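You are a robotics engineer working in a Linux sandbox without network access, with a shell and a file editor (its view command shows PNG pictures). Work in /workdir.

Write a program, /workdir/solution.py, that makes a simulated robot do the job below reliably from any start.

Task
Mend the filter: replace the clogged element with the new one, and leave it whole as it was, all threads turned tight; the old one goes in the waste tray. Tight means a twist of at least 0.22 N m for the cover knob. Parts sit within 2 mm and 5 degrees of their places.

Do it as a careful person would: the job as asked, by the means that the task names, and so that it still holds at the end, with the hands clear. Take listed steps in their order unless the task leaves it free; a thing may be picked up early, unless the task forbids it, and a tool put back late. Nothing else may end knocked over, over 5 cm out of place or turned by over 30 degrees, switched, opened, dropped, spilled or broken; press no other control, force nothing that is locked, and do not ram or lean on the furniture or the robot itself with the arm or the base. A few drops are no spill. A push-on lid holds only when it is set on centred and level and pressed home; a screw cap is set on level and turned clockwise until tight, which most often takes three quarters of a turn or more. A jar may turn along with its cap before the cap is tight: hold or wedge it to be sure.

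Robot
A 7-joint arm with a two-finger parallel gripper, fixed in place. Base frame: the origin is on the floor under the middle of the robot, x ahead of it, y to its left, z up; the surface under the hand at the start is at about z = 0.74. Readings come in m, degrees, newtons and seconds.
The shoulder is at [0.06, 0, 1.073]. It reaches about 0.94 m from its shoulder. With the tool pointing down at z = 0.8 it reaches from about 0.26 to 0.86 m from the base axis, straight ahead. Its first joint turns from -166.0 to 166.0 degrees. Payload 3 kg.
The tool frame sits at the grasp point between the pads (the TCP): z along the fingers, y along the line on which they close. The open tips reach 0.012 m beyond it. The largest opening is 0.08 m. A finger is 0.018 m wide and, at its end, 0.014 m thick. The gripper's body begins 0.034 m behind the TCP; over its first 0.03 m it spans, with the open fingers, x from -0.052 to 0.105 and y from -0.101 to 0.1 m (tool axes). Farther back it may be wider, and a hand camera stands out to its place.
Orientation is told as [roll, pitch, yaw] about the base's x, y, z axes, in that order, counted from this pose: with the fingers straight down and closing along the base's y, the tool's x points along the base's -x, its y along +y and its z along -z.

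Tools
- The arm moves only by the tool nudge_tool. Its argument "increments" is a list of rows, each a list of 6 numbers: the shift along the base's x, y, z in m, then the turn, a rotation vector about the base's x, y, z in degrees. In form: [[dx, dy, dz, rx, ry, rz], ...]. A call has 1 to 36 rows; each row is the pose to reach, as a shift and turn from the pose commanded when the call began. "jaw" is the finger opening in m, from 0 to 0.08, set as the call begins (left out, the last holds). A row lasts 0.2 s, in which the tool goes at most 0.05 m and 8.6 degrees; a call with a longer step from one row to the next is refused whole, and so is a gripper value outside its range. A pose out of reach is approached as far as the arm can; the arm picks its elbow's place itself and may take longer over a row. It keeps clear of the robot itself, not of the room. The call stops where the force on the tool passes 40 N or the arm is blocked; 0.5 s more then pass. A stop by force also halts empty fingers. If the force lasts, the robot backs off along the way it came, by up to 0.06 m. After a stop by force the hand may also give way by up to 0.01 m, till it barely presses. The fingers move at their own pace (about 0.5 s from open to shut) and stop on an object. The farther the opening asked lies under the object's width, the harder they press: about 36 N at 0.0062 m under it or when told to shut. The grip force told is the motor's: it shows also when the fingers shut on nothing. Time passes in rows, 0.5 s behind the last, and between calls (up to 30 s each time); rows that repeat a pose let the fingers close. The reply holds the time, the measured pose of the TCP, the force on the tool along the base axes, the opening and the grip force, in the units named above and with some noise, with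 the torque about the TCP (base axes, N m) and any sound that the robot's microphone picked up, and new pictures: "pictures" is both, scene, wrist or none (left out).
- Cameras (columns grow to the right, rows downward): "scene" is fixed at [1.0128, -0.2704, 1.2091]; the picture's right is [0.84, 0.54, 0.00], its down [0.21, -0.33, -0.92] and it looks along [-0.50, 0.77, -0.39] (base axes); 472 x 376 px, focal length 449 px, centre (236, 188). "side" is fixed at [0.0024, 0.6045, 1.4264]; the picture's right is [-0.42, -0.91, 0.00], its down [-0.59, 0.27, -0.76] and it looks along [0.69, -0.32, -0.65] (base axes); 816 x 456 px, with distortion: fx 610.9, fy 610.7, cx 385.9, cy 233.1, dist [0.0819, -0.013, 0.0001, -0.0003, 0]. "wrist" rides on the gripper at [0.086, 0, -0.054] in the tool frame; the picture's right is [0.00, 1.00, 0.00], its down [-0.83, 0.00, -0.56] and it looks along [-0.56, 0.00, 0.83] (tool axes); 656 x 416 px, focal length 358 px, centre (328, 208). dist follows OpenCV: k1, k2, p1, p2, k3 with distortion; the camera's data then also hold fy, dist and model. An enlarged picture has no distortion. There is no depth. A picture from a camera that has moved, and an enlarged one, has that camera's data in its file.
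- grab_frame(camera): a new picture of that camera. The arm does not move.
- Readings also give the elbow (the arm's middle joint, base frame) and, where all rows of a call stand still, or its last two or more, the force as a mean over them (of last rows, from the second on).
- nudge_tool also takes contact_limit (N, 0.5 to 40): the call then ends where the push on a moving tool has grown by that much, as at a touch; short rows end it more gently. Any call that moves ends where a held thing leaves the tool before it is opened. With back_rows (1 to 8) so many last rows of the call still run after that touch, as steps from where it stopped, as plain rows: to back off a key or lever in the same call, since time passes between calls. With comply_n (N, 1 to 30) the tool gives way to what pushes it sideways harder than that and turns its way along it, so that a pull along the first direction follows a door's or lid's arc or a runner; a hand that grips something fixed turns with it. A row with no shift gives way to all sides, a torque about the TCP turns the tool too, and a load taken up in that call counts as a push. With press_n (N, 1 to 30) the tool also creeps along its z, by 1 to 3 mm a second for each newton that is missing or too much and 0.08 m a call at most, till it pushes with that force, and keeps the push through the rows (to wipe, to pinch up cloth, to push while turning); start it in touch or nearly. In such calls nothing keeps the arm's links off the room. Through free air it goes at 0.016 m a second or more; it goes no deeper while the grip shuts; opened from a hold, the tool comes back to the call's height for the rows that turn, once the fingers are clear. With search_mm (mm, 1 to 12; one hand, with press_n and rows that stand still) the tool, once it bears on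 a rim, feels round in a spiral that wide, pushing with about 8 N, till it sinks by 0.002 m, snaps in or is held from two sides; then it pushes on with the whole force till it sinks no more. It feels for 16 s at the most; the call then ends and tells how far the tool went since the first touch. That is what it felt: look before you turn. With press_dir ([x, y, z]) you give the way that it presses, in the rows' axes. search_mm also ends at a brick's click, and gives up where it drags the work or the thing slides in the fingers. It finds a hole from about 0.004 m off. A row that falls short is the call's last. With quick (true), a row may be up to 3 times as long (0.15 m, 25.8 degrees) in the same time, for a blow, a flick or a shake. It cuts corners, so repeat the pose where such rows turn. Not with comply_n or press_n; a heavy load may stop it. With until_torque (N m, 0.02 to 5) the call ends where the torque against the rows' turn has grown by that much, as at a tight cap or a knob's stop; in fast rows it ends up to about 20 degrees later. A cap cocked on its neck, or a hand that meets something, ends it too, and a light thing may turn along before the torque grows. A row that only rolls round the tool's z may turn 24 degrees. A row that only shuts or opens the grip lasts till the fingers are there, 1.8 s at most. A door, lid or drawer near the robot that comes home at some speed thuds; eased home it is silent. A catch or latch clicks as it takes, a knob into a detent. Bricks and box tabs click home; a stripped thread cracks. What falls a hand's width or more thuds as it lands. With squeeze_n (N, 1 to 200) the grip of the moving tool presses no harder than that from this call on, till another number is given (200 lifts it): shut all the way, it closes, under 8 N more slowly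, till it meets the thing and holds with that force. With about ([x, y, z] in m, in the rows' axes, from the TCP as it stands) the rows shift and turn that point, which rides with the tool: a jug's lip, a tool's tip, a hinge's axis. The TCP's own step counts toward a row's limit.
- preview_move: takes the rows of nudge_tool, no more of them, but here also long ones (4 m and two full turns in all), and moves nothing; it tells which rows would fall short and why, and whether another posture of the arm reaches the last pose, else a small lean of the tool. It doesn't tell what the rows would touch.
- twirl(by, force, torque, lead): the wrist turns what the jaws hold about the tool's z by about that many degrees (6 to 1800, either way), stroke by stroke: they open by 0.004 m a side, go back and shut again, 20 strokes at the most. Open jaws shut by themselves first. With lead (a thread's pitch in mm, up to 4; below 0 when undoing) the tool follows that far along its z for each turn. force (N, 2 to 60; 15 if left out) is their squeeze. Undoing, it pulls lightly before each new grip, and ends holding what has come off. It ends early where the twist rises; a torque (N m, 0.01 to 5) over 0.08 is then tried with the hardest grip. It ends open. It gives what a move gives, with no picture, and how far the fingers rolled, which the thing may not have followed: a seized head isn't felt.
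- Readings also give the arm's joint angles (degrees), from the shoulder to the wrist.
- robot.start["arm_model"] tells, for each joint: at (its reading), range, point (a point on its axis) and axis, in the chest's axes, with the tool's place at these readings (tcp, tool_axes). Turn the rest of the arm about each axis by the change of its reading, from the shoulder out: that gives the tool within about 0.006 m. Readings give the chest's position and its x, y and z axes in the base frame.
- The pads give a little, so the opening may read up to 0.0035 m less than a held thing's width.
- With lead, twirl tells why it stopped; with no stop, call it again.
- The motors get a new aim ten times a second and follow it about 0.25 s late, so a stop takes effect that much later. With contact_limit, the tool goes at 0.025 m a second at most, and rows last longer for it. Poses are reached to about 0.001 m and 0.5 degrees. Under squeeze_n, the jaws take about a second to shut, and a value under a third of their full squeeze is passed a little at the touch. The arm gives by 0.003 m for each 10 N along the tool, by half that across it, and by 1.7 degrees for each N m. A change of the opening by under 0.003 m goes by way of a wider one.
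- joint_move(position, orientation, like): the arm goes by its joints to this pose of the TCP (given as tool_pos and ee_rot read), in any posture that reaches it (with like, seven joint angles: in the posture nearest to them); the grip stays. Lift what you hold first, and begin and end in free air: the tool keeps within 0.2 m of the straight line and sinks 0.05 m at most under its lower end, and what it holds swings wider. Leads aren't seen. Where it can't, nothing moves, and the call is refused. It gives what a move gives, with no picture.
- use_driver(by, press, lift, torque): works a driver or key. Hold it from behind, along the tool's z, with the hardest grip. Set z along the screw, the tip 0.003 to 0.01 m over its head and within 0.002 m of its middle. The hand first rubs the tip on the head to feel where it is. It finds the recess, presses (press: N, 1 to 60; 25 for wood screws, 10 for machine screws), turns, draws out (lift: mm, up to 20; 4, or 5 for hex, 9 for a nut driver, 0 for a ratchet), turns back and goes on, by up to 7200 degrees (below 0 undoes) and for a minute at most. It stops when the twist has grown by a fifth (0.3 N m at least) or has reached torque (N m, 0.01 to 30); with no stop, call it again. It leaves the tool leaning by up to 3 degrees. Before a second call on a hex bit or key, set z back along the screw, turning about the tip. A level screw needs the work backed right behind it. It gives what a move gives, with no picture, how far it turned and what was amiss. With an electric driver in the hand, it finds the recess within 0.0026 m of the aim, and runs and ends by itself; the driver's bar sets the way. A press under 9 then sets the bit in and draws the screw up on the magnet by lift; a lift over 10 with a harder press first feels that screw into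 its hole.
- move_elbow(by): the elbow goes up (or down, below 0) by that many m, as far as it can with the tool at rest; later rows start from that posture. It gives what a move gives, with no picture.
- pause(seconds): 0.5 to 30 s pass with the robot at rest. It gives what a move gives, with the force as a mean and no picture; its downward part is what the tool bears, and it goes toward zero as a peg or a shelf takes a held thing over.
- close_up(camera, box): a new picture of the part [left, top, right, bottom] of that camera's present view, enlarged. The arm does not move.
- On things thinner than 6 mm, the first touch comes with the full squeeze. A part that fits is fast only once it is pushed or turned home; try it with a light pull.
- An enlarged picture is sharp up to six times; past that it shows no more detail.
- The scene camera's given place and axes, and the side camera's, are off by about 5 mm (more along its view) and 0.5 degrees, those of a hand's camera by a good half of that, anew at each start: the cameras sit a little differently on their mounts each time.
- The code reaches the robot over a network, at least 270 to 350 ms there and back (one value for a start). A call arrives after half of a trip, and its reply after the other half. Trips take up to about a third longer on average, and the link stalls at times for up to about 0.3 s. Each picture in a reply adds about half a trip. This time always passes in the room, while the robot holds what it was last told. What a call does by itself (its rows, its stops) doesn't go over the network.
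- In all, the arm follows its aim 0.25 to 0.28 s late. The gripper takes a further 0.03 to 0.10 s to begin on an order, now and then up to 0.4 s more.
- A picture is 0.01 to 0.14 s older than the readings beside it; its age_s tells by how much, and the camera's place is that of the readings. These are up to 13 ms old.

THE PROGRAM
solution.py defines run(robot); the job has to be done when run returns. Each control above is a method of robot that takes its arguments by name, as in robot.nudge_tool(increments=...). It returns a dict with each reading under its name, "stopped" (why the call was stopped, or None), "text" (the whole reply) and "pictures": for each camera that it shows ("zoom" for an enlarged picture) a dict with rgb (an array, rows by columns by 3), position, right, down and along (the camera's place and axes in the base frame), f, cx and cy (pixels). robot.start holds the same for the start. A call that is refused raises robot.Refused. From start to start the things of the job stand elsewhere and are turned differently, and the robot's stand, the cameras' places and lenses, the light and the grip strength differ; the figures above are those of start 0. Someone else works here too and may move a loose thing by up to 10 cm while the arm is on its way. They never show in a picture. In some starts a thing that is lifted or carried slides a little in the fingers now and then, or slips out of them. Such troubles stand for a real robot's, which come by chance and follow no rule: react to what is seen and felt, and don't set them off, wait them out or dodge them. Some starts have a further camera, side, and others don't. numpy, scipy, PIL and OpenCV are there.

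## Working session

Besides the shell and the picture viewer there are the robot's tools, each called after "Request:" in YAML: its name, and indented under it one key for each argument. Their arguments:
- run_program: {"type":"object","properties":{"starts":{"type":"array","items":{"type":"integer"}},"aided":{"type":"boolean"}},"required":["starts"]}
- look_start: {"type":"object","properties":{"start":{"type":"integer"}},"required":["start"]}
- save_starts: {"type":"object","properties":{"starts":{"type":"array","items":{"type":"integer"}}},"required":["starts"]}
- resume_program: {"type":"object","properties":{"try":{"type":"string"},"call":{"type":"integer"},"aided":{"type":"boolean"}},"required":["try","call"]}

Start 0 reads:
clock: 0.0
tool_pos: [0.3638, 0.3895, 1.0942]
ee_rot: [0.0, 0.0, 0.0]
wrist_force: [-0.2, 0.4, 0.0]
ft_torque: [-0.06, 0.03, -0.02]
width: 0.0799
gripper_force: 0.0
joint angles: [51.4, -10.1, 0.6, 126.6, 0.1, 63.5, 52.0]
elbow: [0.0731, 0.022, 1.3977]
chest position: [-0.0, 0.0001, 1.0731]
chest axes: [[1.0, 0.0, 0.0], [0.0, 1.0, 0.0], [0.0, 0.0, 1.0]]
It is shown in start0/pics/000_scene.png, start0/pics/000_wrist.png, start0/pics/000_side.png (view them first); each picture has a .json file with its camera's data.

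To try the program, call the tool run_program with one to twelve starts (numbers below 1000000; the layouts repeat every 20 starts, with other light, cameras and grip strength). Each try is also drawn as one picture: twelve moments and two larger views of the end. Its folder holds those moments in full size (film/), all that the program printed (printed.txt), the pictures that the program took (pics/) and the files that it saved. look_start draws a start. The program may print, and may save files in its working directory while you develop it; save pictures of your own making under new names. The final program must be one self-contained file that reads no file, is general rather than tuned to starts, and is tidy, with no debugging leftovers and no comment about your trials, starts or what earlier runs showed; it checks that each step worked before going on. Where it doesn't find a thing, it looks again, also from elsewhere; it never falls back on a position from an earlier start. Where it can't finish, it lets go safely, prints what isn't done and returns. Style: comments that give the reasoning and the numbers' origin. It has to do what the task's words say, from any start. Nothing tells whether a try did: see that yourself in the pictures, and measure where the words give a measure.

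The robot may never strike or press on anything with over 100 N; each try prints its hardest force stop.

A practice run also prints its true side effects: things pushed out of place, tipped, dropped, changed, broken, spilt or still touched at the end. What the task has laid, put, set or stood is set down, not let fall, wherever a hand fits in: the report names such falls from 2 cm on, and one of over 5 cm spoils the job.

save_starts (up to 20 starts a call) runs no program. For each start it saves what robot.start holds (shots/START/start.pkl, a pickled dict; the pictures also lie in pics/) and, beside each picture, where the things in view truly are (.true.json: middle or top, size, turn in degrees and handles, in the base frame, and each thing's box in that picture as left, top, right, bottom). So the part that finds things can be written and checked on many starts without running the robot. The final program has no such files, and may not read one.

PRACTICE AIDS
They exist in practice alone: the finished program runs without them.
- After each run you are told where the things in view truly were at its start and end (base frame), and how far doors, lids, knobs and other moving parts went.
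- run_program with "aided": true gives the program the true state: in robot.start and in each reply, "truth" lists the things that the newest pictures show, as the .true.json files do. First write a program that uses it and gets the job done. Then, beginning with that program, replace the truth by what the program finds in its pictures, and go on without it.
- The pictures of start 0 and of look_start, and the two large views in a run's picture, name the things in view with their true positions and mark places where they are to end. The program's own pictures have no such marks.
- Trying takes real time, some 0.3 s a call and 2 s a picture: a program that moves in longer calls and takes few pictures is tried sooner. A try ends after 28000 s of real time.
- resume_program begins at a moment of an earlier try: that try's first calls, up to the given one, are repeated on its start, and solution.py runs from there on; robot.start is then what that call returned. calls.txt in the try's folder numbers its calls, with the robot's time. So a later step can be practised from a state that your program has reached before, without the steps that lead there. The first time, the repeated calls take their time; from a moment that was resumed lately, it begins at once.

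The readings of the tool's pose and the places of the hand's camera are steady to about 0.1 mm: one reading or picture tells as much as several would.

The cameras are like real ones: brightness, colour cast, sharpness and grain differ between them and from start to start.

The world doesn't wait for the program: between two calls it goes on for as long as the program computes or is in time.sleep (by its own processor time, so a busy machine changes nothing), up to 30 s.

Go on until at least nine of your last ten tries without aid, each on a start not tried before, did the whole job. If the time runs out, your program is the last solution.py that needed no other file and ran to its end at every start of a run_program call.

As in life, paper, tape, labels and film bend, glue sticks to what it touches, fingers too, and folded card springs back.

```bash
cd /workdir; ls -laR . | head -50; cat start0/pics/*.json; nproc; free -g; python3 -c "import cv2, scipy, numpy; print(cv2.__version__, scipy.__version__, numpy.__version__)"
```

```text
.:
total 16
drwxr-xr-x  4 agent agent 4096 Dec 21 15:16 .
drwxr-xr-x 22 root  root  4096 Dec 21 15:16 ..
drwxr-xr-x  2 agent agent 4096 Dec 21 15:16 pics
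drwxr-xr-x  3 agent agent 4096 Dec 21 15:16 start0

./pics:
total 8
drwxr-xr-x 2 agent agent 4096 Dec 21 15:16 .
drwxr-xr-x 4 agent agent 4096 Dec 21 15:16 ..

./start0:
total 12
drwxr-xr-x 3 agent agent 4096 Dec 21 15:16 .
drwxr-xr-x 4 agent agent 4096 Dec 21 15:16 ..
drwxr-xr-x 2 agent agent 4096 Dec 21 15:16 pics

./start0/pics:
total 960
drwxr-xr-x 2 agent agent   4096 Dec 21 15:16 .
drwxr-xr-x 3 agent agent   4096 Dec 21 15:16 ..
-rw-r--r-- 1 agent agent    196 Jan  1  1970 000_scene.json
-rw-r--r-- 1 agent agent 218522 Jan  1  1970 000_scene.png
-rw-r--r-- 1 agent agent    277 Jan  1  1970 000_side.json
-rw-r--r-- 1 agent agent 425243 Jan  1  1970 000_side.png
-rw-r--r-- 1 agent agent    192 Jan  1  1970 000_wrist.json
-rw-r--r-- 1 agent agent 315069 Jan  1  1970 000_wrist.png
{"position": [1.0128, -0.2704, 1.2091], "right": [0.8425, 0.5387, 0.0], "down": [0.2123, -0.332, -0.9191], "along": [-0.4951, 0.7743, -0.394], "f": 448.6, "cx": 236.0, "cy": 188.0, "age_s": 0.068}{"position": [0.0024, 0.6045, 1.4264], "right": [-0.4235, -0.9059, 0.0], "down": [-0.5855, 0.2737, -0.7631], "along": [0.6913, -0.3232, -0.6463], "f": 610.9, "cx": 385.9, "cy": 233.1, "fy": 610.7, "dist": [0.0819, -0.013, 0.0001, -0.0003, 0], "model": "radial", "age_s": 0.093}{"position": [0.277, 0.389, 1.1481], "right": [-0.0008, 1.0, 0.0004], "down": [0.8271, 0.0004, 0.5621], "along": [0.5621, 0.0007, -0.8271], "f": 357.5, "cx": 328.0, "cy": 208.0, "age_s": 0.03}2
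               total        used        free      shared  buff/cache   available
Mem:               3           0           3           0           0           3
Swap:              0           0           0
4.12.0 1.16.1 2.3.5
```

View /workdir/start0/pics/000_scene.png

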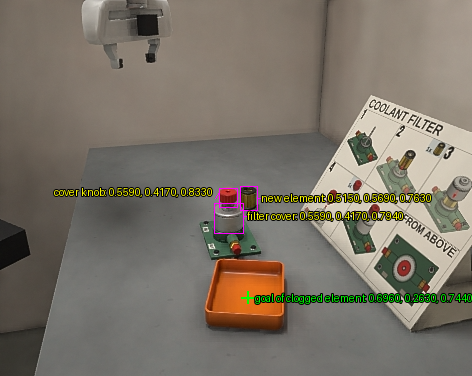

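View /workdir/start0/pics/000_wrist.png

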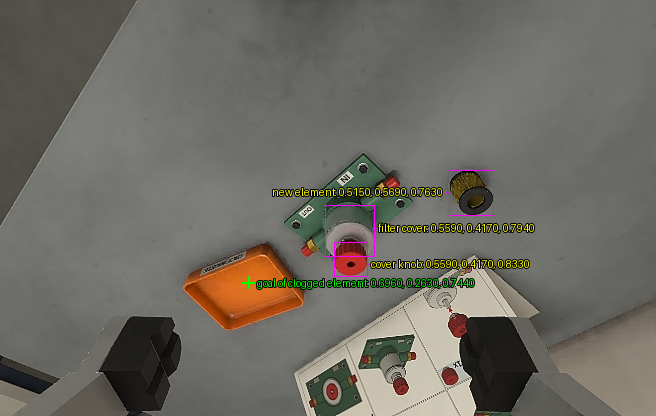

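View /workdir/start0/pics/000_side.png

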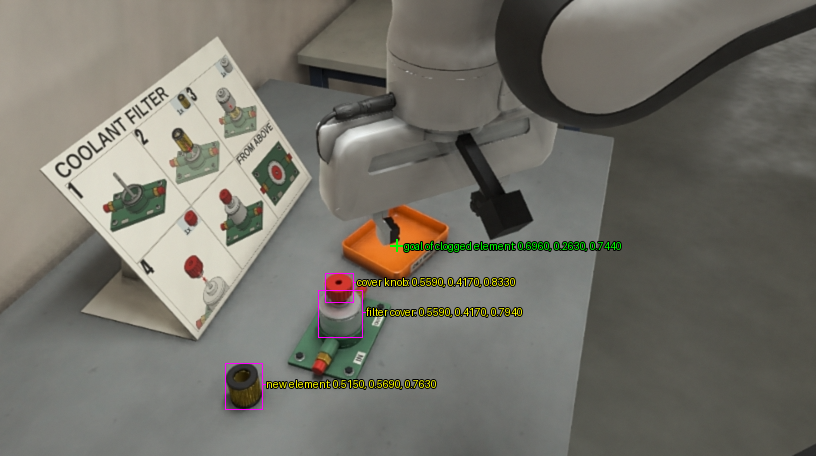

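Request:
save_starts:
  starts: [0,1,2,3,4,5,6,7,8,9,10,11,12,13,14,15,16,17,18,19]

```text
shots/0: start.pkl, pics/000_scene.true.json, pics/000_wrist.true.json, pics/000_side.true.json
shots/1: start.pkl, pics/000_scene.true.json, pics/000_wrist.true.json, pics/000_side.true.json
shots/2: start.pkl, pics/000_scene.true.json, pics/000_wrist.true.json, pics/000_side.true.json
shots/3: start.pkl, pics/000_scene.true.json, pics/000_wrist.true.json, pics/000_side.true.json
shots/4: start.pkl, pics/000_scene.true.json, pics/000_wrist.true.json, pics/000_side.true.json
shots/5: start.pkl, pics/000_scene.true.json, pics/000_wrist.true.json, pics/000_side.true.json
shots/6: start.pkl, pics/000_scene.true.json, pics/000_wrist.true.json, pics/000_side.true.json
shots/7: start.pkl, pics/000_scene.true.json, pics/000_wrist.true.json, pics/000_side.true.json
shots/8: start.pkl, pics/000_scene.true.json, pics/000_wrist.true.json, pics/000_side.true.json
shots/9: start.pkl, pics/000_scene.true.json, pics/000_wrist.true.json, pics/000_side.true.json
shots/10: start.pkl, pics/000_scene.true.json, pics/000_wrist.true.json, pics/000_side.true.json
shots/11: start.pkl, pics/000_scene.true.json, pics/000_wrist.true.json, pics/000_side.true.json
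shots/12: start.pkl, pics/000_scene.true.json, pics/000_wrist.true.json, pics/000_side.true.json
shots/13: start.pkl, pics/000_scene.true.json, pics/000_wrist.true.json, pics/000_side.true.json
shots/14: start.pkl, pics/000_scene.true.json, pics/000_wrist.true.json, pics/000_side.true.json
shots/15: start.pkl, pics/000_scene.true.json, pics/000_wrist.true.json, pics/000_side.true.json
shots/16: start.pkl, pics/000_scene.true.json, pics/000_wrist.true.json, pics/000_side.true.json
shots/17: start.pkl, pics/000_scene.true.json, pics/000_wrist.true.json, pics/000_side.true.json
shots/18: start.pkl, pics/000_scene.true.json, pics/000_wrist.true.json, pics/000_side.true.json
shots/19: start.pkl, pics/000_scene.true.json, pics/000_wrist.true.json, pics/000_side.true.json
```

```bash
cd /workdir; cat shots/0/pics/000_wrist.true.json; echo; cat shots/0/pics/000_scene.true.json; echo; python3 -c "
import pickle
d=pickle.load(open('shots/0/start.pkl','rb'))
for k,v in d.items():
    if k=='pictures':
        for c,p in v.items(): print(c,{a:(b if a!='rgb' else b.shape) for a,b in p.items()})
    else: print(k,v)
"
python3 - <<'E'
import json,pickle
for s in range(20):
    d=pickle.load(open(f'/workdir/shots/{s}/start.pkl','rb'))
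    print(s,d['tool_pos'],d['ee_rot'],d['joint angles'] if 'joint angles' in d else '', {c:(p['rgb'].shape,p['f']) for c,p in d['pictures'].items()})
E
```

```text
{"time_s": 0.0, "things": [{"name": "new element", "centre": [0.515, 0.569, 0.763], "size": [0.04, 0.04, 0.046], "yaw": -135.0, "tilt": 0, "foot_top_z": [0.74, 0.786], "box": [449, 170, 493, 215]}, {"name": "filter cover", "centre": [0.559, 0.417, 0.794], "size": [0.06, 0.06, 0.048], "yaw": -45.0, "tilt": 0, "foot_top_z": [0.77, 0.818], "box": [325, 205, 374, 256]}, {"name": "cover knob", "centre": [0.559, 0.417, 0.833], "size": [0.036, 0.036, 0.03], "yaw": -45.0, "tilt": 0, "foot_top_z": [0.818, 0.848], "box": [334, 242, 367, 276]}, {"name": "waste tray inside", "top": [0.696, 0.263, 0.744], "size": [0.144, 0.114], "yaw": -63.0}]}
{"time_s": 0.0, "things": [{"name": "new element", "centre": [0.515, 0.569, 0.763], "size": [0.04, 0.04, 0.046], "yaw": -135.0, "tilt": 0, "foot_top_z": [0.74, 0.786], "box": [240, 186, 257, 210]}, {"name": "filter cover", "centre": [0.559, 0.417, 0.794], "size": [0.06, 0.06, 0.048], "yaw": -45.0, "tilt": 0, "foot_top_z": [0.77, 0.818], "box": [214, 203, 243, 233]}, {"name": "cover knob", "centre": [0.559, 0.417, 0.833], "size": [0.036, 0.036, 0.03], "yaw": -45.0, "tilt": 0, "foot_top_z": [0.818, 0.848], "box": [219, 188, 237, 207]}, {"name": "waste tray inside", "top": [0.696, 0.263, 0.744], "size": [0.144, 0.114], "yaw": -63.0}]}
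stopped None
text clock: 0.0
tool_pos: [0.3638, 0.3895, 1.0942]
ee_rot: [0.0, 0.0, 0.0]
wrist_force: [-0.2, 0.4, 0.0]
ft_torque: [-0.06, 0.03, -0.02]
width: 0.0799
gripper_force: 0.0
joint angles: [51.4, -10.1, 0.6, 126.6, 0.1, 63.5, 52.0]
elbow: [0.0731, 0.022, 1.3977]
chest position: [-0.0, 0.0001, 1.0731]
chest axes: [[1.0, 0.0, 0.0], [0.0, 1.0, 0.0], [0.0, 0.0, 1.0]]
clock 0.0
tool_pos [0.3638, 0.3895, 1.0942]
ee_rot [0.0, 0.0, 0.0]
wrist_force [-0.2, 0.4, 0.0]
ft_torque [-0.06, 0.03, -0.02]
width 0.0799
gripper_force 0.0
joint angles [51.4, -10.1, 0.6, 126.6, 0.1, 63.5, 52.0]
elbow [0.0731, 0.022, 1.3977]
chest position [-0.0, 0.0001, 1.0731]
chest axes [[1.0, 0.0, 0.0], [0.0, 1.0, 0.0], [0.0, 0.0, 1.0]]
scene {'position': array([ 1.0128, -0.2704,  1.2091]), 'right': array([0.8425, 0.5387, 0.    ]), 'down': array([ 0.2123, -0.332 , -0.9191]), 'along': array([-0.4951,  0.7743, -0.394 ]), 'f': 448.6, 'cx': 236.0, 'cy': 188.0, 'age_s': 0.068, 'rgb': (376, 472, 3)}
wrist {'position': array([0.277 , 0.389 , 1.1481]), 'right': array([-8.e-04,  1.e+00,  4.e-04]), 'down': array([8.271e-01, 4.000e-04, 5.621e-01]), 'along': array([ 5.621e-01,  7.000e-04, -8.271e-01]), 'f': 357.5, 'cx': 328.0, 'cy': 208.0, 'age_s': 0.03, 'rgb': (416, 656, 3)}
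side {'position': array([0.0024, 0.6045, 1.4264]), 'right': array([-0.4235, -0.9059,  0.    ]), 'down': array([-0.5855,  0.2737, -0.7631]), 'along': array([ 0.6913, -0.3232, -0.6463]), 'f': 610.9, 'cx': 385.9, 'cy': 233.1, 'fy': 610.7, 'dist': array([ 0.0819, -0.013 ,  0.0001, -0.0003,  0.    ]), 'model': 'radial', 'age_s': 0.093, 'rgb': (456, 816, 3)}
arm_model {'at': [51.41, -10.15, 0.6, 126.65, 0.12, 63.5, 51.96], 'range': [[-164.0, 164.0], [-99.0, 99.0], [-164.0, 164.0], [6.0, 174.0], [-164.0, 164.0], [-33.0, 179.0], [-209.0, 119.0]], 'point': [[0.06, 0.0, 0.0], [0.06, 0.0, 0.0], [0.0253, -0.0435, 0.3111], [0.0752, 0.0205, 0.3256], [0.3096, 0.3202, 0.2281], [0.3096, 0.3202, 0.2281], [0.3638, 0.3895, 0.1211]], 'axis': [[0.0, 0.0, 1.0], [-0.7817, 0.6237, 0.0], [-0.1099, -0.1377, 0.9844], [-0.7881, 0.6156, -0.0019], [0.5515, 0.7048, -0.4462], [-0.7875, 0.6163, 0.0], [0.0001, 0.0, -1.0]], 'slides': [False, False, False, False, False, False, False], 'tcp': [0.3638, 0.3895, 0.0211], 'tool_axes': [[-1.0, 0.0, -0.0001], [0.0, 1.0, 0.0], [0.0001, 0.0, -1.0]]}
0 [0.3638, 0.3895, 1.0942] [0.0, 0.0, 0.0] [51.4, -10.1, 0.6, 126.6, 0.1, 63.5, 52.0] {'scene': ((376, 472, 3), 448.6), 'wrist': ((416, 656, 3), 357.5), 'side': ((456, 816, 3), 610.9)}
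1 [0.5085, 0.0652, 1.0432] [0.0, 0.0, 0.0] [6.1, -14.3, 2.1, 138.8, 0.6, 55.5, 7.8] {'scene': ((376, 472, 3), 501.3), 'wrist': ((416, 656, 3), 357.5), 'side': ((456, 816, 3), 610.9)}
2 [0.1107, 0.4146, 1.1125] [0.0, 0.0, 0.0] [75.7, -24.6, 6.5, 137.6, 3.0, 66.9, 80.5] {'scene': ((376, 472, 3), 516.5), 'wrist': ((416, 656, 3), 357.5), 'side': ((456, 816, 3), 610.9)}
3 [0.3248, -0.3601, 1.0836] [0.0, 0.0, 0.0] [0.1, -27.9, -48.7, 135.1, -22.6, 65.9, -35.5] {'scene': ((376, 472, 3), 442.8), 'wrist': ((416, 656, 3), 357.5), 'side': ((456, 816, 3), 543.4)}
4 [0.3614, 0.3785, 1.0883] [0.0, 0.0, 0.0] [51.4, -11.6, 0.1, 129.1, 0.0, 62.5, 51.4] {'scene': ((376, 472, 3), 432.2), 'wrist': ((416, 656, 3), 357.5), 'side': ((456, 816, 3), 610.9)}
5 [0.4218, -0.0369, 1.0566] [0.0, 0.0, 0.0] [-4.3, -32.1, -1.5, 152.1, -0.9, 60.0, -5.1] {'scene': ((376, 472, 3), 457.1), 'wrist': ((416, 656, 3), 357.5), 'side': ((456, 816, 3), 610.9)}
6 [0.3095, -0.3814, 1.0708] [0.0, 0.0, 0.0] [-55.0, -15.6, -1.7, 135.8, -0.5, 59.8, -56.4] {'scene': ((376, 472, 3), 498.3), 'wrist': ((416, 656, 3), 357.5), 'side': ((456, 816, 3), 610.9)}
7 [0.3581, -0.1607, 1.055] [0.0, 0.0, 0.0] [-27.3, -37.3, -0.9, 156.0, -0.6, 61.3, -27.7] {'scene': ((376, 472, 3), 419.0), 'wrist': ((416, 656, 3), 357.5), 'side': ((456, 816, 3), 565.1)}
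8 [0.4885, -0.1183, 1.0307] [0.0, 0.0, 0.0] [3.6, -15.7, -18.5, 141.2, -6.1, 53.8, -10.7] {'scene': ((376, 472, 3), 500.6), 'wrist': ((416, 656, 3), 357.5), 'side': ((456, 816, 3), 610.9)}
9 [0.3229, -0.3349, 1.0229] [0.0, 0.0, 0.0] [-49.6, -17.6, -2.2, 145.2, -0.8, 52.4, -51.2] {'scene': ((376, 472, 3), 516.5), 'wrist': ((416, 656, 3), 357.5), 'side': ((456, 816, 3), 594.1)}
10 [0.2128, 0.3624, 1.0761] [0.0, 0.0, 0.0] [66.1, -27.4, 1.0, 145.5, 0.5, 61.9, 66.7] {'scene': ((376, 472, 3), 414.0), 'wrist': ((416, 656, 3), 357.5), 'side': ((456, 816, 3), 610.9)}
11 [0.4347, 0.3456, 1.0399] [0.0, 0.0, 0.0] [42.1, -4.4, 0.6, 128.6, 0.1, 55.8, 42.6] {'scene': ((376, 472, 3), 446.4), 'wrist': ((416, 656, 3), 357.5), 'side': ((456, 816, 3), 515.5)}
12 [0.4024, 0.271, 1.0533] [0.0, 0.0, 0.0] [36.5, -17.9, 1.8, 140.7, 0.7, 57.2, 37.9] {'scene': ((376, 472, 3), 468.9), 'wrist': ((416, 656, 3), 357.5), 'side': ((456, 816, 3), 610.9)}
13 [0.3777, 0.2671, 1.1027] [0.0, 0.0, 0.0] [39.2, -24.6, 0.8, 139.2, 0.4, 65.3, 39.8] {'scene': ((376, 472, 3), 516.5), 'wrist': ((416, 656, 3), 357.5), 'side': ((456, 816, 3), 587.2)}
14 [0.3894, 0.2834, 1.0656] [0.0, 0.0, 0.0] [40.3, -19.1, 0.4, 139.9, 0.1, 59.2, 40.6] {'scene': ((376, 472, 3), 424.0), 'wrist': ((416, 656, 3), 357.5), 'side': ((456, 816, 3), 454.7)}
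15 [0.3486, 0.134, 1.0921] [0.0, 0.0, 0.0] [59.0, -49.9, -28.9, 153.4, -22.6, 74.0, 46.0] {'scene': ((376, 472, 3), 485.8), 'wrist': ((416, 656, 3), 357.5), 'side': ((456, 816, 3), 610.9)}
16 [0.319, 0.3656, 1.0878] [0.0, 0.0, 0.0] [71.3, -18.6, -15.5, 135.4, -5.5, 62.7, 59.1] {'scene': ((376, 472, 3), 516.5), 'wrist': ((416, 656, 3), 357.5), 'side': ((456, 816, 3), 606.6)}
17 [0.4111, 0.04, 1.0667] [0.0, 0.0, 0.0] [5.7, -34.8, 0.7, 152.6, 0.5, 62.3, 6.1] {'scene': ((376, 472, 3), 442.8), 'wrist': ((416, 656, 3), 357.5), 'side': ((456, 816, 3), 610.9)}
18 [0.4032, 0.0781, 1.0943] [0.0, 0.0, 0.0] [12.1, -36.5, 0.6, 149.6, 0.4, 66.9, 12.5] {'scene': ((376, 472, 3), 478.7), 'wrist': ((416, 656, 3), 357.5), 'side': ((456, 816, 3), 493.7)}
19 [0.4178, -0.2732, 1.1209] [0.0, 0.0, 0.0] [11.6, -26.7, -43.0, 130.7, -18.9, 70.5, -21.6] {'scene': ((376, 472, 3), 516.5), 'wrist': ((416, 656, 3), 357.5), 'side': ((456, 816, 3), 514.6)}
```

```bash
cd /workdir; python3 - <<'E'
import json,pickle,numpy as np,cv2
for s in range(20):
    t={}
    for c in ['wrist','scene','side']:
        for th in json.load(open(f'shots/{s}/pics/000_{c}.true.json'))['things']:
            t[th['name']]=th
    print(s)
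    for n,th in t.items(): print('   ',{k:v for k,v in th.items() if k not in('box',)})
for c,nc in [('wrist',3),('scene',4),('side',2)]:
    ims=[]
    for s in range(20):
        d=pickle.load(open(f'shots/{s}/start.pkl','rb'))
        im=d['pictures'][c]['rgb'][:,:,::-1].copy()
        cv2.putText(im,str(s),(5,25),0,0.8,(0,255,255),2)
        ims.append(im)
    per={'wrist':9,'scene':12,'side':6}[c]
    for k in range(0,20,per):
        ch=ims[k:k+per]
        while len(ch)%nc: ch.append(np.zeros_like(ch[0]))
        cv2.imwrite(f'/tmp/m_{c}_{k//per}.png',np.vstack([np.hstack(ch[i:i+nc]) for i in range(0,len(ch),nc)]))
E
```

```text
0
    {'name': 'new element', 'centre': [0.515, 0.569, 0.763], 'size': [0.04, 0.04, 0.046], 'yaw': -135.0, 'tilt': 0, 'foot_top_z': [0.74, 0.786]}
    {'name': 'filter cover', 'centre': [0.559, 0.417, 0.794], 'size': [0.06, 0.06, 0.048], 'yaw': -45.0, 'tilt': 0, 'foot_top_z': [0.77, 0.818]}
    {'name': 'cover knob', 'centre': [0.559, 0.417, 0.833], 'size': [0.036, 0.036, 0.03], 'yaw': -45.0, 'tilt': 0, 'foot_top_z': [0.818, 0.848]}
    {'name': 'waste tray inside', 'top': [0.696, 0.263, 0.744], 'size': [0.144, 0.114], 'yaw': -63.0}
1
    {'name': 'new element', 'centre': [0.473, 0.144, 0.763], 'size': [0.04, 0.04, 0.046], 'yaw': -168.0, 'tilt': 0, 'foot_top_z': [0.74, 0.786]}
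    {'name': 'filter cover', 'centre': [0.59, -0.05, 0.794], 'size': [0.06, 0.06, 0.048], 'yaw': -90.0, 'tilt': 0, 'foot_top_z': [0.77, 0.818]}
    {'name': 'cover knob', 'centre': [0.59, -0.05, 0.833], 'size': [0.036, 0.036, 0.03], 'yaw': -90.0, 'tilt': 0, 'foot_top_z': [0.818, 0.848]}
    {'name': 'waste tray inside', 'top': [0.578, -0.281, 0.744], 'size': [0.144, 0.114], 'yaw': -87.0}
    {'name': 'filter leaflet', 'centre': [0.841, 0.063, 0.873], 'size': [0.42, 0.193, 0.265], 'yaw': -99.0, 'tilt': 0, 'foot_top_z': [0.74, 1.005]}
2
    {'name': 'new element', 'centre': [0.166, 0.555, 0.763], 'size': [0.04, 0.04, 0.046], 'yaw': 87.0, 'tilt': 0, 'foot_top_z': [0.74, 0.786]}
    {'name': 'filter cover', 'centre': [0.488, 0.417, 0.794], 'size': [0.06, 0.06, 0.048], 'yaw': -45.0, 'tilt': 0, 'foot_top_z': [0.77, 0.818]}
    {'name': 'cover knob', 'centre': [0.488, 0.417, 0.833], 'size': [0.036, 0.036, 0.03], 'yaw': -45.0, 'tilt': 0, 'foot_top_z': [0.818, 0.848]}
    {'name': 'waste tray inside', 'top': [0.661, 0.2, 0.744], 'size': [0.144, 0.114], 'yaw': -61.0}
3
    {'name': 'new element', 'centre': [0.574, 0.167, 0.763], 'size': [0.04, 0.04, 0.046], 'yaw': 96.0, 'tilt': 0, 'foot_top_z': [0.74, 0.786]}
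    {'name': 'filter cover', 'centre': [0.59, -0.05, 0.794], 'size': [0.06, 0.06, 0.048], 'yaw': -90.0, 'tilt': 0, 'foot_top_z': [0.77, 0.818]}
    {'name': 'cover knob', 'centre': [0.59, -0.05, 0.833], 'size': [0.036, 0.036, 0.03], 'yaw': -90.0, 'tilt': 0, 'foot_top_z': [0.818, 0.848]}
    {'name': 'waste tray inside', 'top': [0.66, -0.381, 0.744], 'size': [0.144, 0.114], 'yaw': -59.0}
4
    {'name': 'new element', 'centre': [0.686, 0.411, 0.763], 'size': [0.04, 0.04, 0.046], 'yaw': -90.0, 'tilt': 0, 'foot_top_z': [0.74, 0.786]}
    {'name': 'filter cover', 'centre': [0.594, 0.311, 0.794], 'size': [0.06, 0.06, 0.048], 'yaw': -45.0, 'tilt': 0, 'foot_top_z': [0.77, 0.818]}
    {'name': 'cover knob', 'centre': [0.594, 0.311, 0.833], 'size': [0.036, 0.036, 0.03], 'yaw': -45.0, 'tilt': 0, 'foot_top_z': [0.818, 0.848]}
    {'name': 'waste tray inside', 'top': [0.866, 0.067, 0.744], 'size': [0.144, 0.114], 'yaw': -52.0}
5
    {'name': 'new element', 'centre': [0.484, 0.207, 0.763], 'size': [0.04, 0.04, 0.046], 'yaw': 63.0, 'tilt': 0, 'foot_top_z': [0.74, 0.786]}
    {'name': 'filter cover', 'centre': [0.59, -0.15, 0.794], 'size': [0.06, 0.06, 0.048], 'yaw': -90.0, 'tilt': 0, 'foot_top_z': [0.77, 0.818]}
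    {'name': 'cover knob', 'centre': [0.59, -0.15, 0.833], 'size': [0.036, 0.036, 0.03], 'yaw': -90.0, 'tilt': 0, 'foot_top_z': [0.818, 0.848]}
    {'name': 'waste tray inside', 'top': [0.521, -0.424, 0.744], 'size': [0.144, 0.114], 'yaw': -90.0}
6
    {'name': 'new element', 'centre': [0.706, 0.005, 0.763], 'size': [0.04, 0.04, 0.046], 'yaw': 54.0, 'tilt': 0, 'foot_top_z': [0.74, 0.786]}
    {'name': 'filter cover', 'centre': [0.59, -0.15, 0.794], 'size': [0.06, 0.06, 0.048], 'yaw': -90.0, 'tilt': 0, 'foot_top_z': [0.77, 0.818]}
    {'name': 'cover knob', 'centre': [0.59, -0.15, 0.833], 'size': [0.036, 0.036, 0.03], 'yaw': -90.0, 'tilt': 0, 'foot_top_z': [0.818, 0.848]}
    {'name': 'waste tray inside', 'top': [0.544, -0.357, 0.744], 'size': [0.144, 0.114], 'yaw': -64.0}
    {'name': 'waste tray', 'centre': [0.544, -0.357, 0.755], 'size': [0.15, 0.12, 0.03], 'yaw': -64.0, 'tilt': 0, 'foot_top_z': [0.74, 0.77]}
7
    {'name': 'new element', 'centre': [0.598, 0.082, 0.763], 'size': [0.04, 0.04, 0.046], 'yaw': 167.0, 'tilt': 0, 'foot_top_z': [0.74, 0.786]}
    {'name': 'filter cover', 'centre': [0.59, -0.1, 0.794], 'size': [0.06, 0.06, 0.048], 'yaw': -90.0, 'tilt': 0, 'foot_top_z': [0.77, 0.818]}
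    {'name': 'cover knob', 'centre': [0.59, -0.1, 0.833], 'size': [0.036, 0.036, 0.03], 'yaw': -90.0, 'tilt': 0, 'foot_top_z': [0.818, 0.848]}
    {'name': 'waste tray inside', 'top': [0.591, -0.32, 0.744], 'size': [0.144, 0.114], 'yaw': -121.0}
    {'name': 'waste tray', 'centre': [0.591, -0.32, 0.755], 'size': [0.15, 0.12, 0.03], 'yaw': -121.0, 'tilt': 0, 'foot_top_z': [0.74, 0.77]}
8
    {'name': 'new element', 'centre': [0.718, 0.352, 0.763], 'size': [0.04, 0.04, 0.046], 'yaw': 90.0, 'tilt': 0, 'foot_top_z': [0.74, 0.786]}
    {'name': 'filter cover', 'centre': [0.59, 0.0, 0.794], 'size': [0.06, 0.06, 0.048], 'yaw': -90.0, 'tilt': 0, 'foot_top_z': [0.77, 0.818]}
    {'name': 'cover knob', 'centre': [0.59, 0.0, 0.833], 'size': [0.036, 0.036, 0.03], 'yaw': -90.0, 'tilt': 0, 'foot_top_z': [0.818, 0.848]}
    {'name': 'waste tray inside', 'top': [0.547, -0.326, 0.744], 'size': [0.144, 0.114], 'yaw': -104.0}
    {'name': 'waste tray', 'centre': [0.547, -0.326, 0.755], 'size': [0.15, 0.12, 0.03], 'yaw': -104.0, 'tilt': 0, 'foot_top_z': [0.74, 0.77]}
9
    {'name': 'new element', 'centre': [0.589, -0.021, 0.763], 'size': [0.04, 0.04, 0.046], 'yaw': 63.0, 'tilt': 0, 'foot_top_z': [0.74, 0.786]}
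    {'name': 'filter cover', 'centre': [0.59, -0.2, 0.794], 'size': [0.06, 0.06, 0.048], 'yaw': -90.0, 'tilt': 0, 'foot_top_z': [0.77, 0.818]}
    {'name': 'cover knob', 'centre': [0.59, -0.2, 0.833], 'size': [0.036, 0.036, 0.03], 'yaw': -90.0, 'tilt': 0, 'foot_top_z': [0.818, 0.848]}
    {'name': 'waste tray inside', 'top': [0.62, -0.444, 0.744], 'size': [0.144, 0.114], 'yaw': -102.0}
    {'name': 'waste tray', 'centre': [0.62, -0.444, 0.755], 'size': [0.15, 0.12, 0.03], 'yaw': -102.0, 'tilt': 0, 'foot_top_z': [0.74, 0.77]}
10
    {'name': 'new element', 'centre': [0.39, 0.612, 0.763], 'size': [0.04, 0.04, 0.046], 'yaw': 103.0, 'tilt': 0, 'foot_top_z': [0.74, 0.786]}
    {'name': 'filter cover', 'centre': [0.488, 0.488, 0.794], 'size': [0.06, 0.06, 0.048], 'yaw': -45.0, 'tilt': 0, 'foot_top_z': [0.77, 0.818]}
    {'name': 'cover knob', 'centre': [0.488, 0.488, 0.833], 'size': [0.036, 0.036, 0.03], 'yaw': -45.0, 'tilt': 0, 'foot_top_z': [0.818, 0.848]}
    {'name': 'waste tray inside', 'top': [0.655, 0.227, 0.744], 'size': [0.144, 0.114], 'yaw': -47.0}
11
    {'name': 'new element', 'centre': [0.329, 0.589, 0.763], 'size': [0.04, 0.04, 0.046], 'yaw': 75.0, 'tilt': 0, 'foot_top_z': [0.74, 0.786]}
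    {'name': 'filter cover', 'centre': [0.488, 0.417, 0.794], 'size': [0.06, 0.06, 0.048], 'yaw': -45.0, 'tilt': 0, 'foot_top_z': [0.77, 0.818]}
    {'name': 'cover knob', 'centre': [0.488, 0.417, 0.833], 'size': [0.036, 0.036, 0.03], 'yaw': -45.0, 'tilt': 0, 'foot_top_z': [0.818, 0.848]}
    {'name': 'waste tray inside', 'top': [0.818, 0.319, 0.744], 'size': [0.144, 0.114], 'yaw': -50.0}
    {'name': 'filter leaflet', 'centre': [0.604, 0.67, 0.873], 'size': [0.42, 0.193, 0.265], 'yaw': -52.0, 'tilt': 0, 'foot_top_z': [0.74, 1.005]}
12
    {'name': 'new element', 'centre': [0.598, 0.194, 0.763], 'size': [0.04, 0.04, 0.046], 'yaw': -99.0, 'tilt': 0, 'foot_top_z': [0.74, 0.786]}
    {'name': 'filter cover', 'centre': [0.59, -0.05, 0.794], 'size': [0.06, 0.06, 0.048], 'yaw': -90.0, 'tilt': 0, 'foot_top_z': [0.77, 0.818]}
    {'name': 'cover knob', 'centre': [0.59, -0.05, 0.833], 'size': [0.036, 0.036, 0.03], 'yaw': -90.0, 'tilt': 0, 'foot_top_z': [0.818, 0.848]}
    {'name': 'waste tray inside', 'top': [0.751, -0.347, 0.744], 'size': [0.144, 0.114], 'yaw': -112.0}
13
    {'name': 'new element', 'centre': [0.041, 0.622, 0.763], 'size': [0.04, 0.04, 0.046], 'yaw': -176.0, 'tilt': 0, 'foot_top_z': [0.74, 0.786]}
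    {'name': 'filter cover', 'centre': [0.2, 0.59, 0.794], 'size': [0.06, 0.06, 0.048], 'yaw': 0.0, 'tilt': 0, 'foot_top_z': [0.77, 0.818]}
    {'name': 'cover knob', 'centre': [0.2, 0.59, 0.833], 'size': [0.036, 0.036, 0.03], 'yaw': 0.0, 'tilt': 0, 'foot_top_z': [0.818, 0.848]}
    {'name': 'waste tray inside', 'top': [0.505, 0.595, 0.744], 'size': [0.144, 0.114], 'yaw': 32.0}
14
    {'name': 'new element', 'centre': [0.184, 0.673, 0.763], 'size': [0.04, 0.04, 0.046], 'yaw': 27.0, 'tilt': 0, 'foot_top_z': [0.74, 0.786]}
    {'name': 'filter cover', 'centre': [0.452, 0.453, 0.794], 'size': [0.06, 0.06, 0.048], 'yaw': -45.0, 'tilt': 0, 'foot_top_z': [0.77, 0.818]}
    {'name': 'cover knob', 'centre': [0.452, 0.453, 0.833], 'size': [0.036, 0.036, 0.03], 'yaw': -45.0, 'tilt': 0, 'foot_top_z': [0.818, 0.848]}
    {'name': 'waste tray inside', 'top': [0.585, 0.232, 0.744], 'size': [0.144, 0.114], 'yaw': -17.0}
    {'name': 'waste tray', 'centre': [0.585, 0.232, 0.755], 'size': [0.15, 0.12, 0.03], 'yaw': -17.0, 'tilt': 0, 'foot_top_z': [0.74, 0.77]}
15
    {'name': 'new element', 'centre': [0.472, 0.41, 0.763], 'size': [0.04, 0.04, 0.046], 'yaw': 32.0, 'tilt': 0, 'foot_top_z': [0.74, 0.786]}
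    {'name': 'filter cover', 'centre': [0.594, 0.453, 0.794], 'size': [0.06, 0.06, 0.048], 'yaw': -45.0, 'tilt': 0, 'foot_top_z': [0.77, 0.818]}
    {'name': 'cover knob', 'centre': [0.594, 0.453, 0.833], 'size': [0.036, 0.036, 0.03], 'yaw': -45.0, 'tilt': 0, 'foot_top_z': [0.818, 0.848]}
    {'name': 'waste tray inside', 'top': [0.826, 0.173, 0.744], 'size': [0.144, 0.114], 'yaw': -51.0}
16
    {'name': 'new element', 'centre': [0.053, 0.659, 0.763], 'size': [0.04, 0.04, 0.046], 'yaw': 175.0, 'tilt': 0, 'foot_top_z': [0.74, 0.786]}
    {'name': 'filter cover', 'centre': [0.2, 0.64, 0.794], 'size': [0.06, 0.06, 0.048], 'yaw': 0.0, 'tilt': 0, 'foot_top_z': [0.77, 0.818]}
    {'name': 'cover knob', 'centre': [0.2, 0.64, 0.833], 'size': [0.036, 0.036, 0.03], 'yaw': 0.0, 'tilt': 0, 'foot_top_z': [0.818, 0.848]}
    {'name': 'waste tray inside', 'top': [0.476, 0.64, 0.744], 'size': [0.144, 0.114], 'yaw': -13.0}
17
    {'name': 'new element', 'centre': [0.536, 0.654, 0.763], 'size': [0.04, 0.04, 0.046], 'yaw': 8.0, 'tilt': 0, 'foot_top_z': [0.74, 0.786]}
    {'name': 'filter cover', 'centre': [0.488, 0.488, 0.794], 'size': [0.06, 0.06, 0.048], 'yaw': -45.0, 'tilt': 0, 'foot_top_z': [0.77, 0.818]}
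    {'name': 'cover knob', 'centre': [0.488, 0.488, 0.833], 'size': [0.036, 0.036, 0.03], 'yaw': -45.0, 'tilt': 0, 'foot_top_z': [0.818, 0.848]}
    {'name': 'waste tray inside', 'top': [0.715, 0.337, 0.744], 'size': [0.144, 0.114], 'yaw': -69.0}
18
    {'name': 'new element', 'centre': [0.462, 0.591, 0.763], 'size': [0.04, 0.04, 0.046], 'yaw': -82.0, 'tilt': 0, 'foot_top_z': [0.74, 0.786]}
    {'name': 'filter cover', 'centre': [0.523, 0.382, 0.794], 'size': [0.06, 0.06, 0.048], 'yaw': -45.0, 'tilt': 0, 'foot_top_z': [0.77, 0.818]}
    {'name': 'cover knob', 'centre': [0.523, 0.382, 0.833], 'size': [0.036, 0.036, 0.03], 'yaw': -45.0, 'tilt': 0, 'foot_top_z': [0.818, 0.848]}
    {'name': 'waste tray inside', 'top': [0.78, 0.126, 0.744], 'size': [0.144, 0.114], 'yaw': -19.0}
19
    {'name': 'new element', 'centre': [0.598, 0.224, 0.763], 'size': [0.04, 0.04, 0.046], 'yaw': 1.0, 'tilt': 0, 'foot_top_z': [0.74, 0.786]}
    {'name': 'filter cover', 'centre': [0.59, -0.05, 0.794], 'size': [0.06, 0.06, 0.048], 'yaw': -90.0, 'tilt': 0, 'foot_top_z': [0.77, 0.818]}
    {'name': 'cover knob', 'centre': [0.59, -0.05, 0.833], 'size': [0.036, 0.036, 0.03], 'yaw': -90.0, 'tilt': 0, 'foot_top_z': [0.818, 0.848]}
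    {'name': 'waste tray inside', 'top': [0.637, -0.292, 0.744], 'size': [0.144, 0.114], 'yaw': -58.0}
    {'name': 'waste tray', 'centre': [0.637, -0.292, 0.755], 'size': [0.15, 0.12, 0.03], 'yaw': -58.0, 'tilt': 0, 'foot_top_z': [0.74, 0.77]}
```

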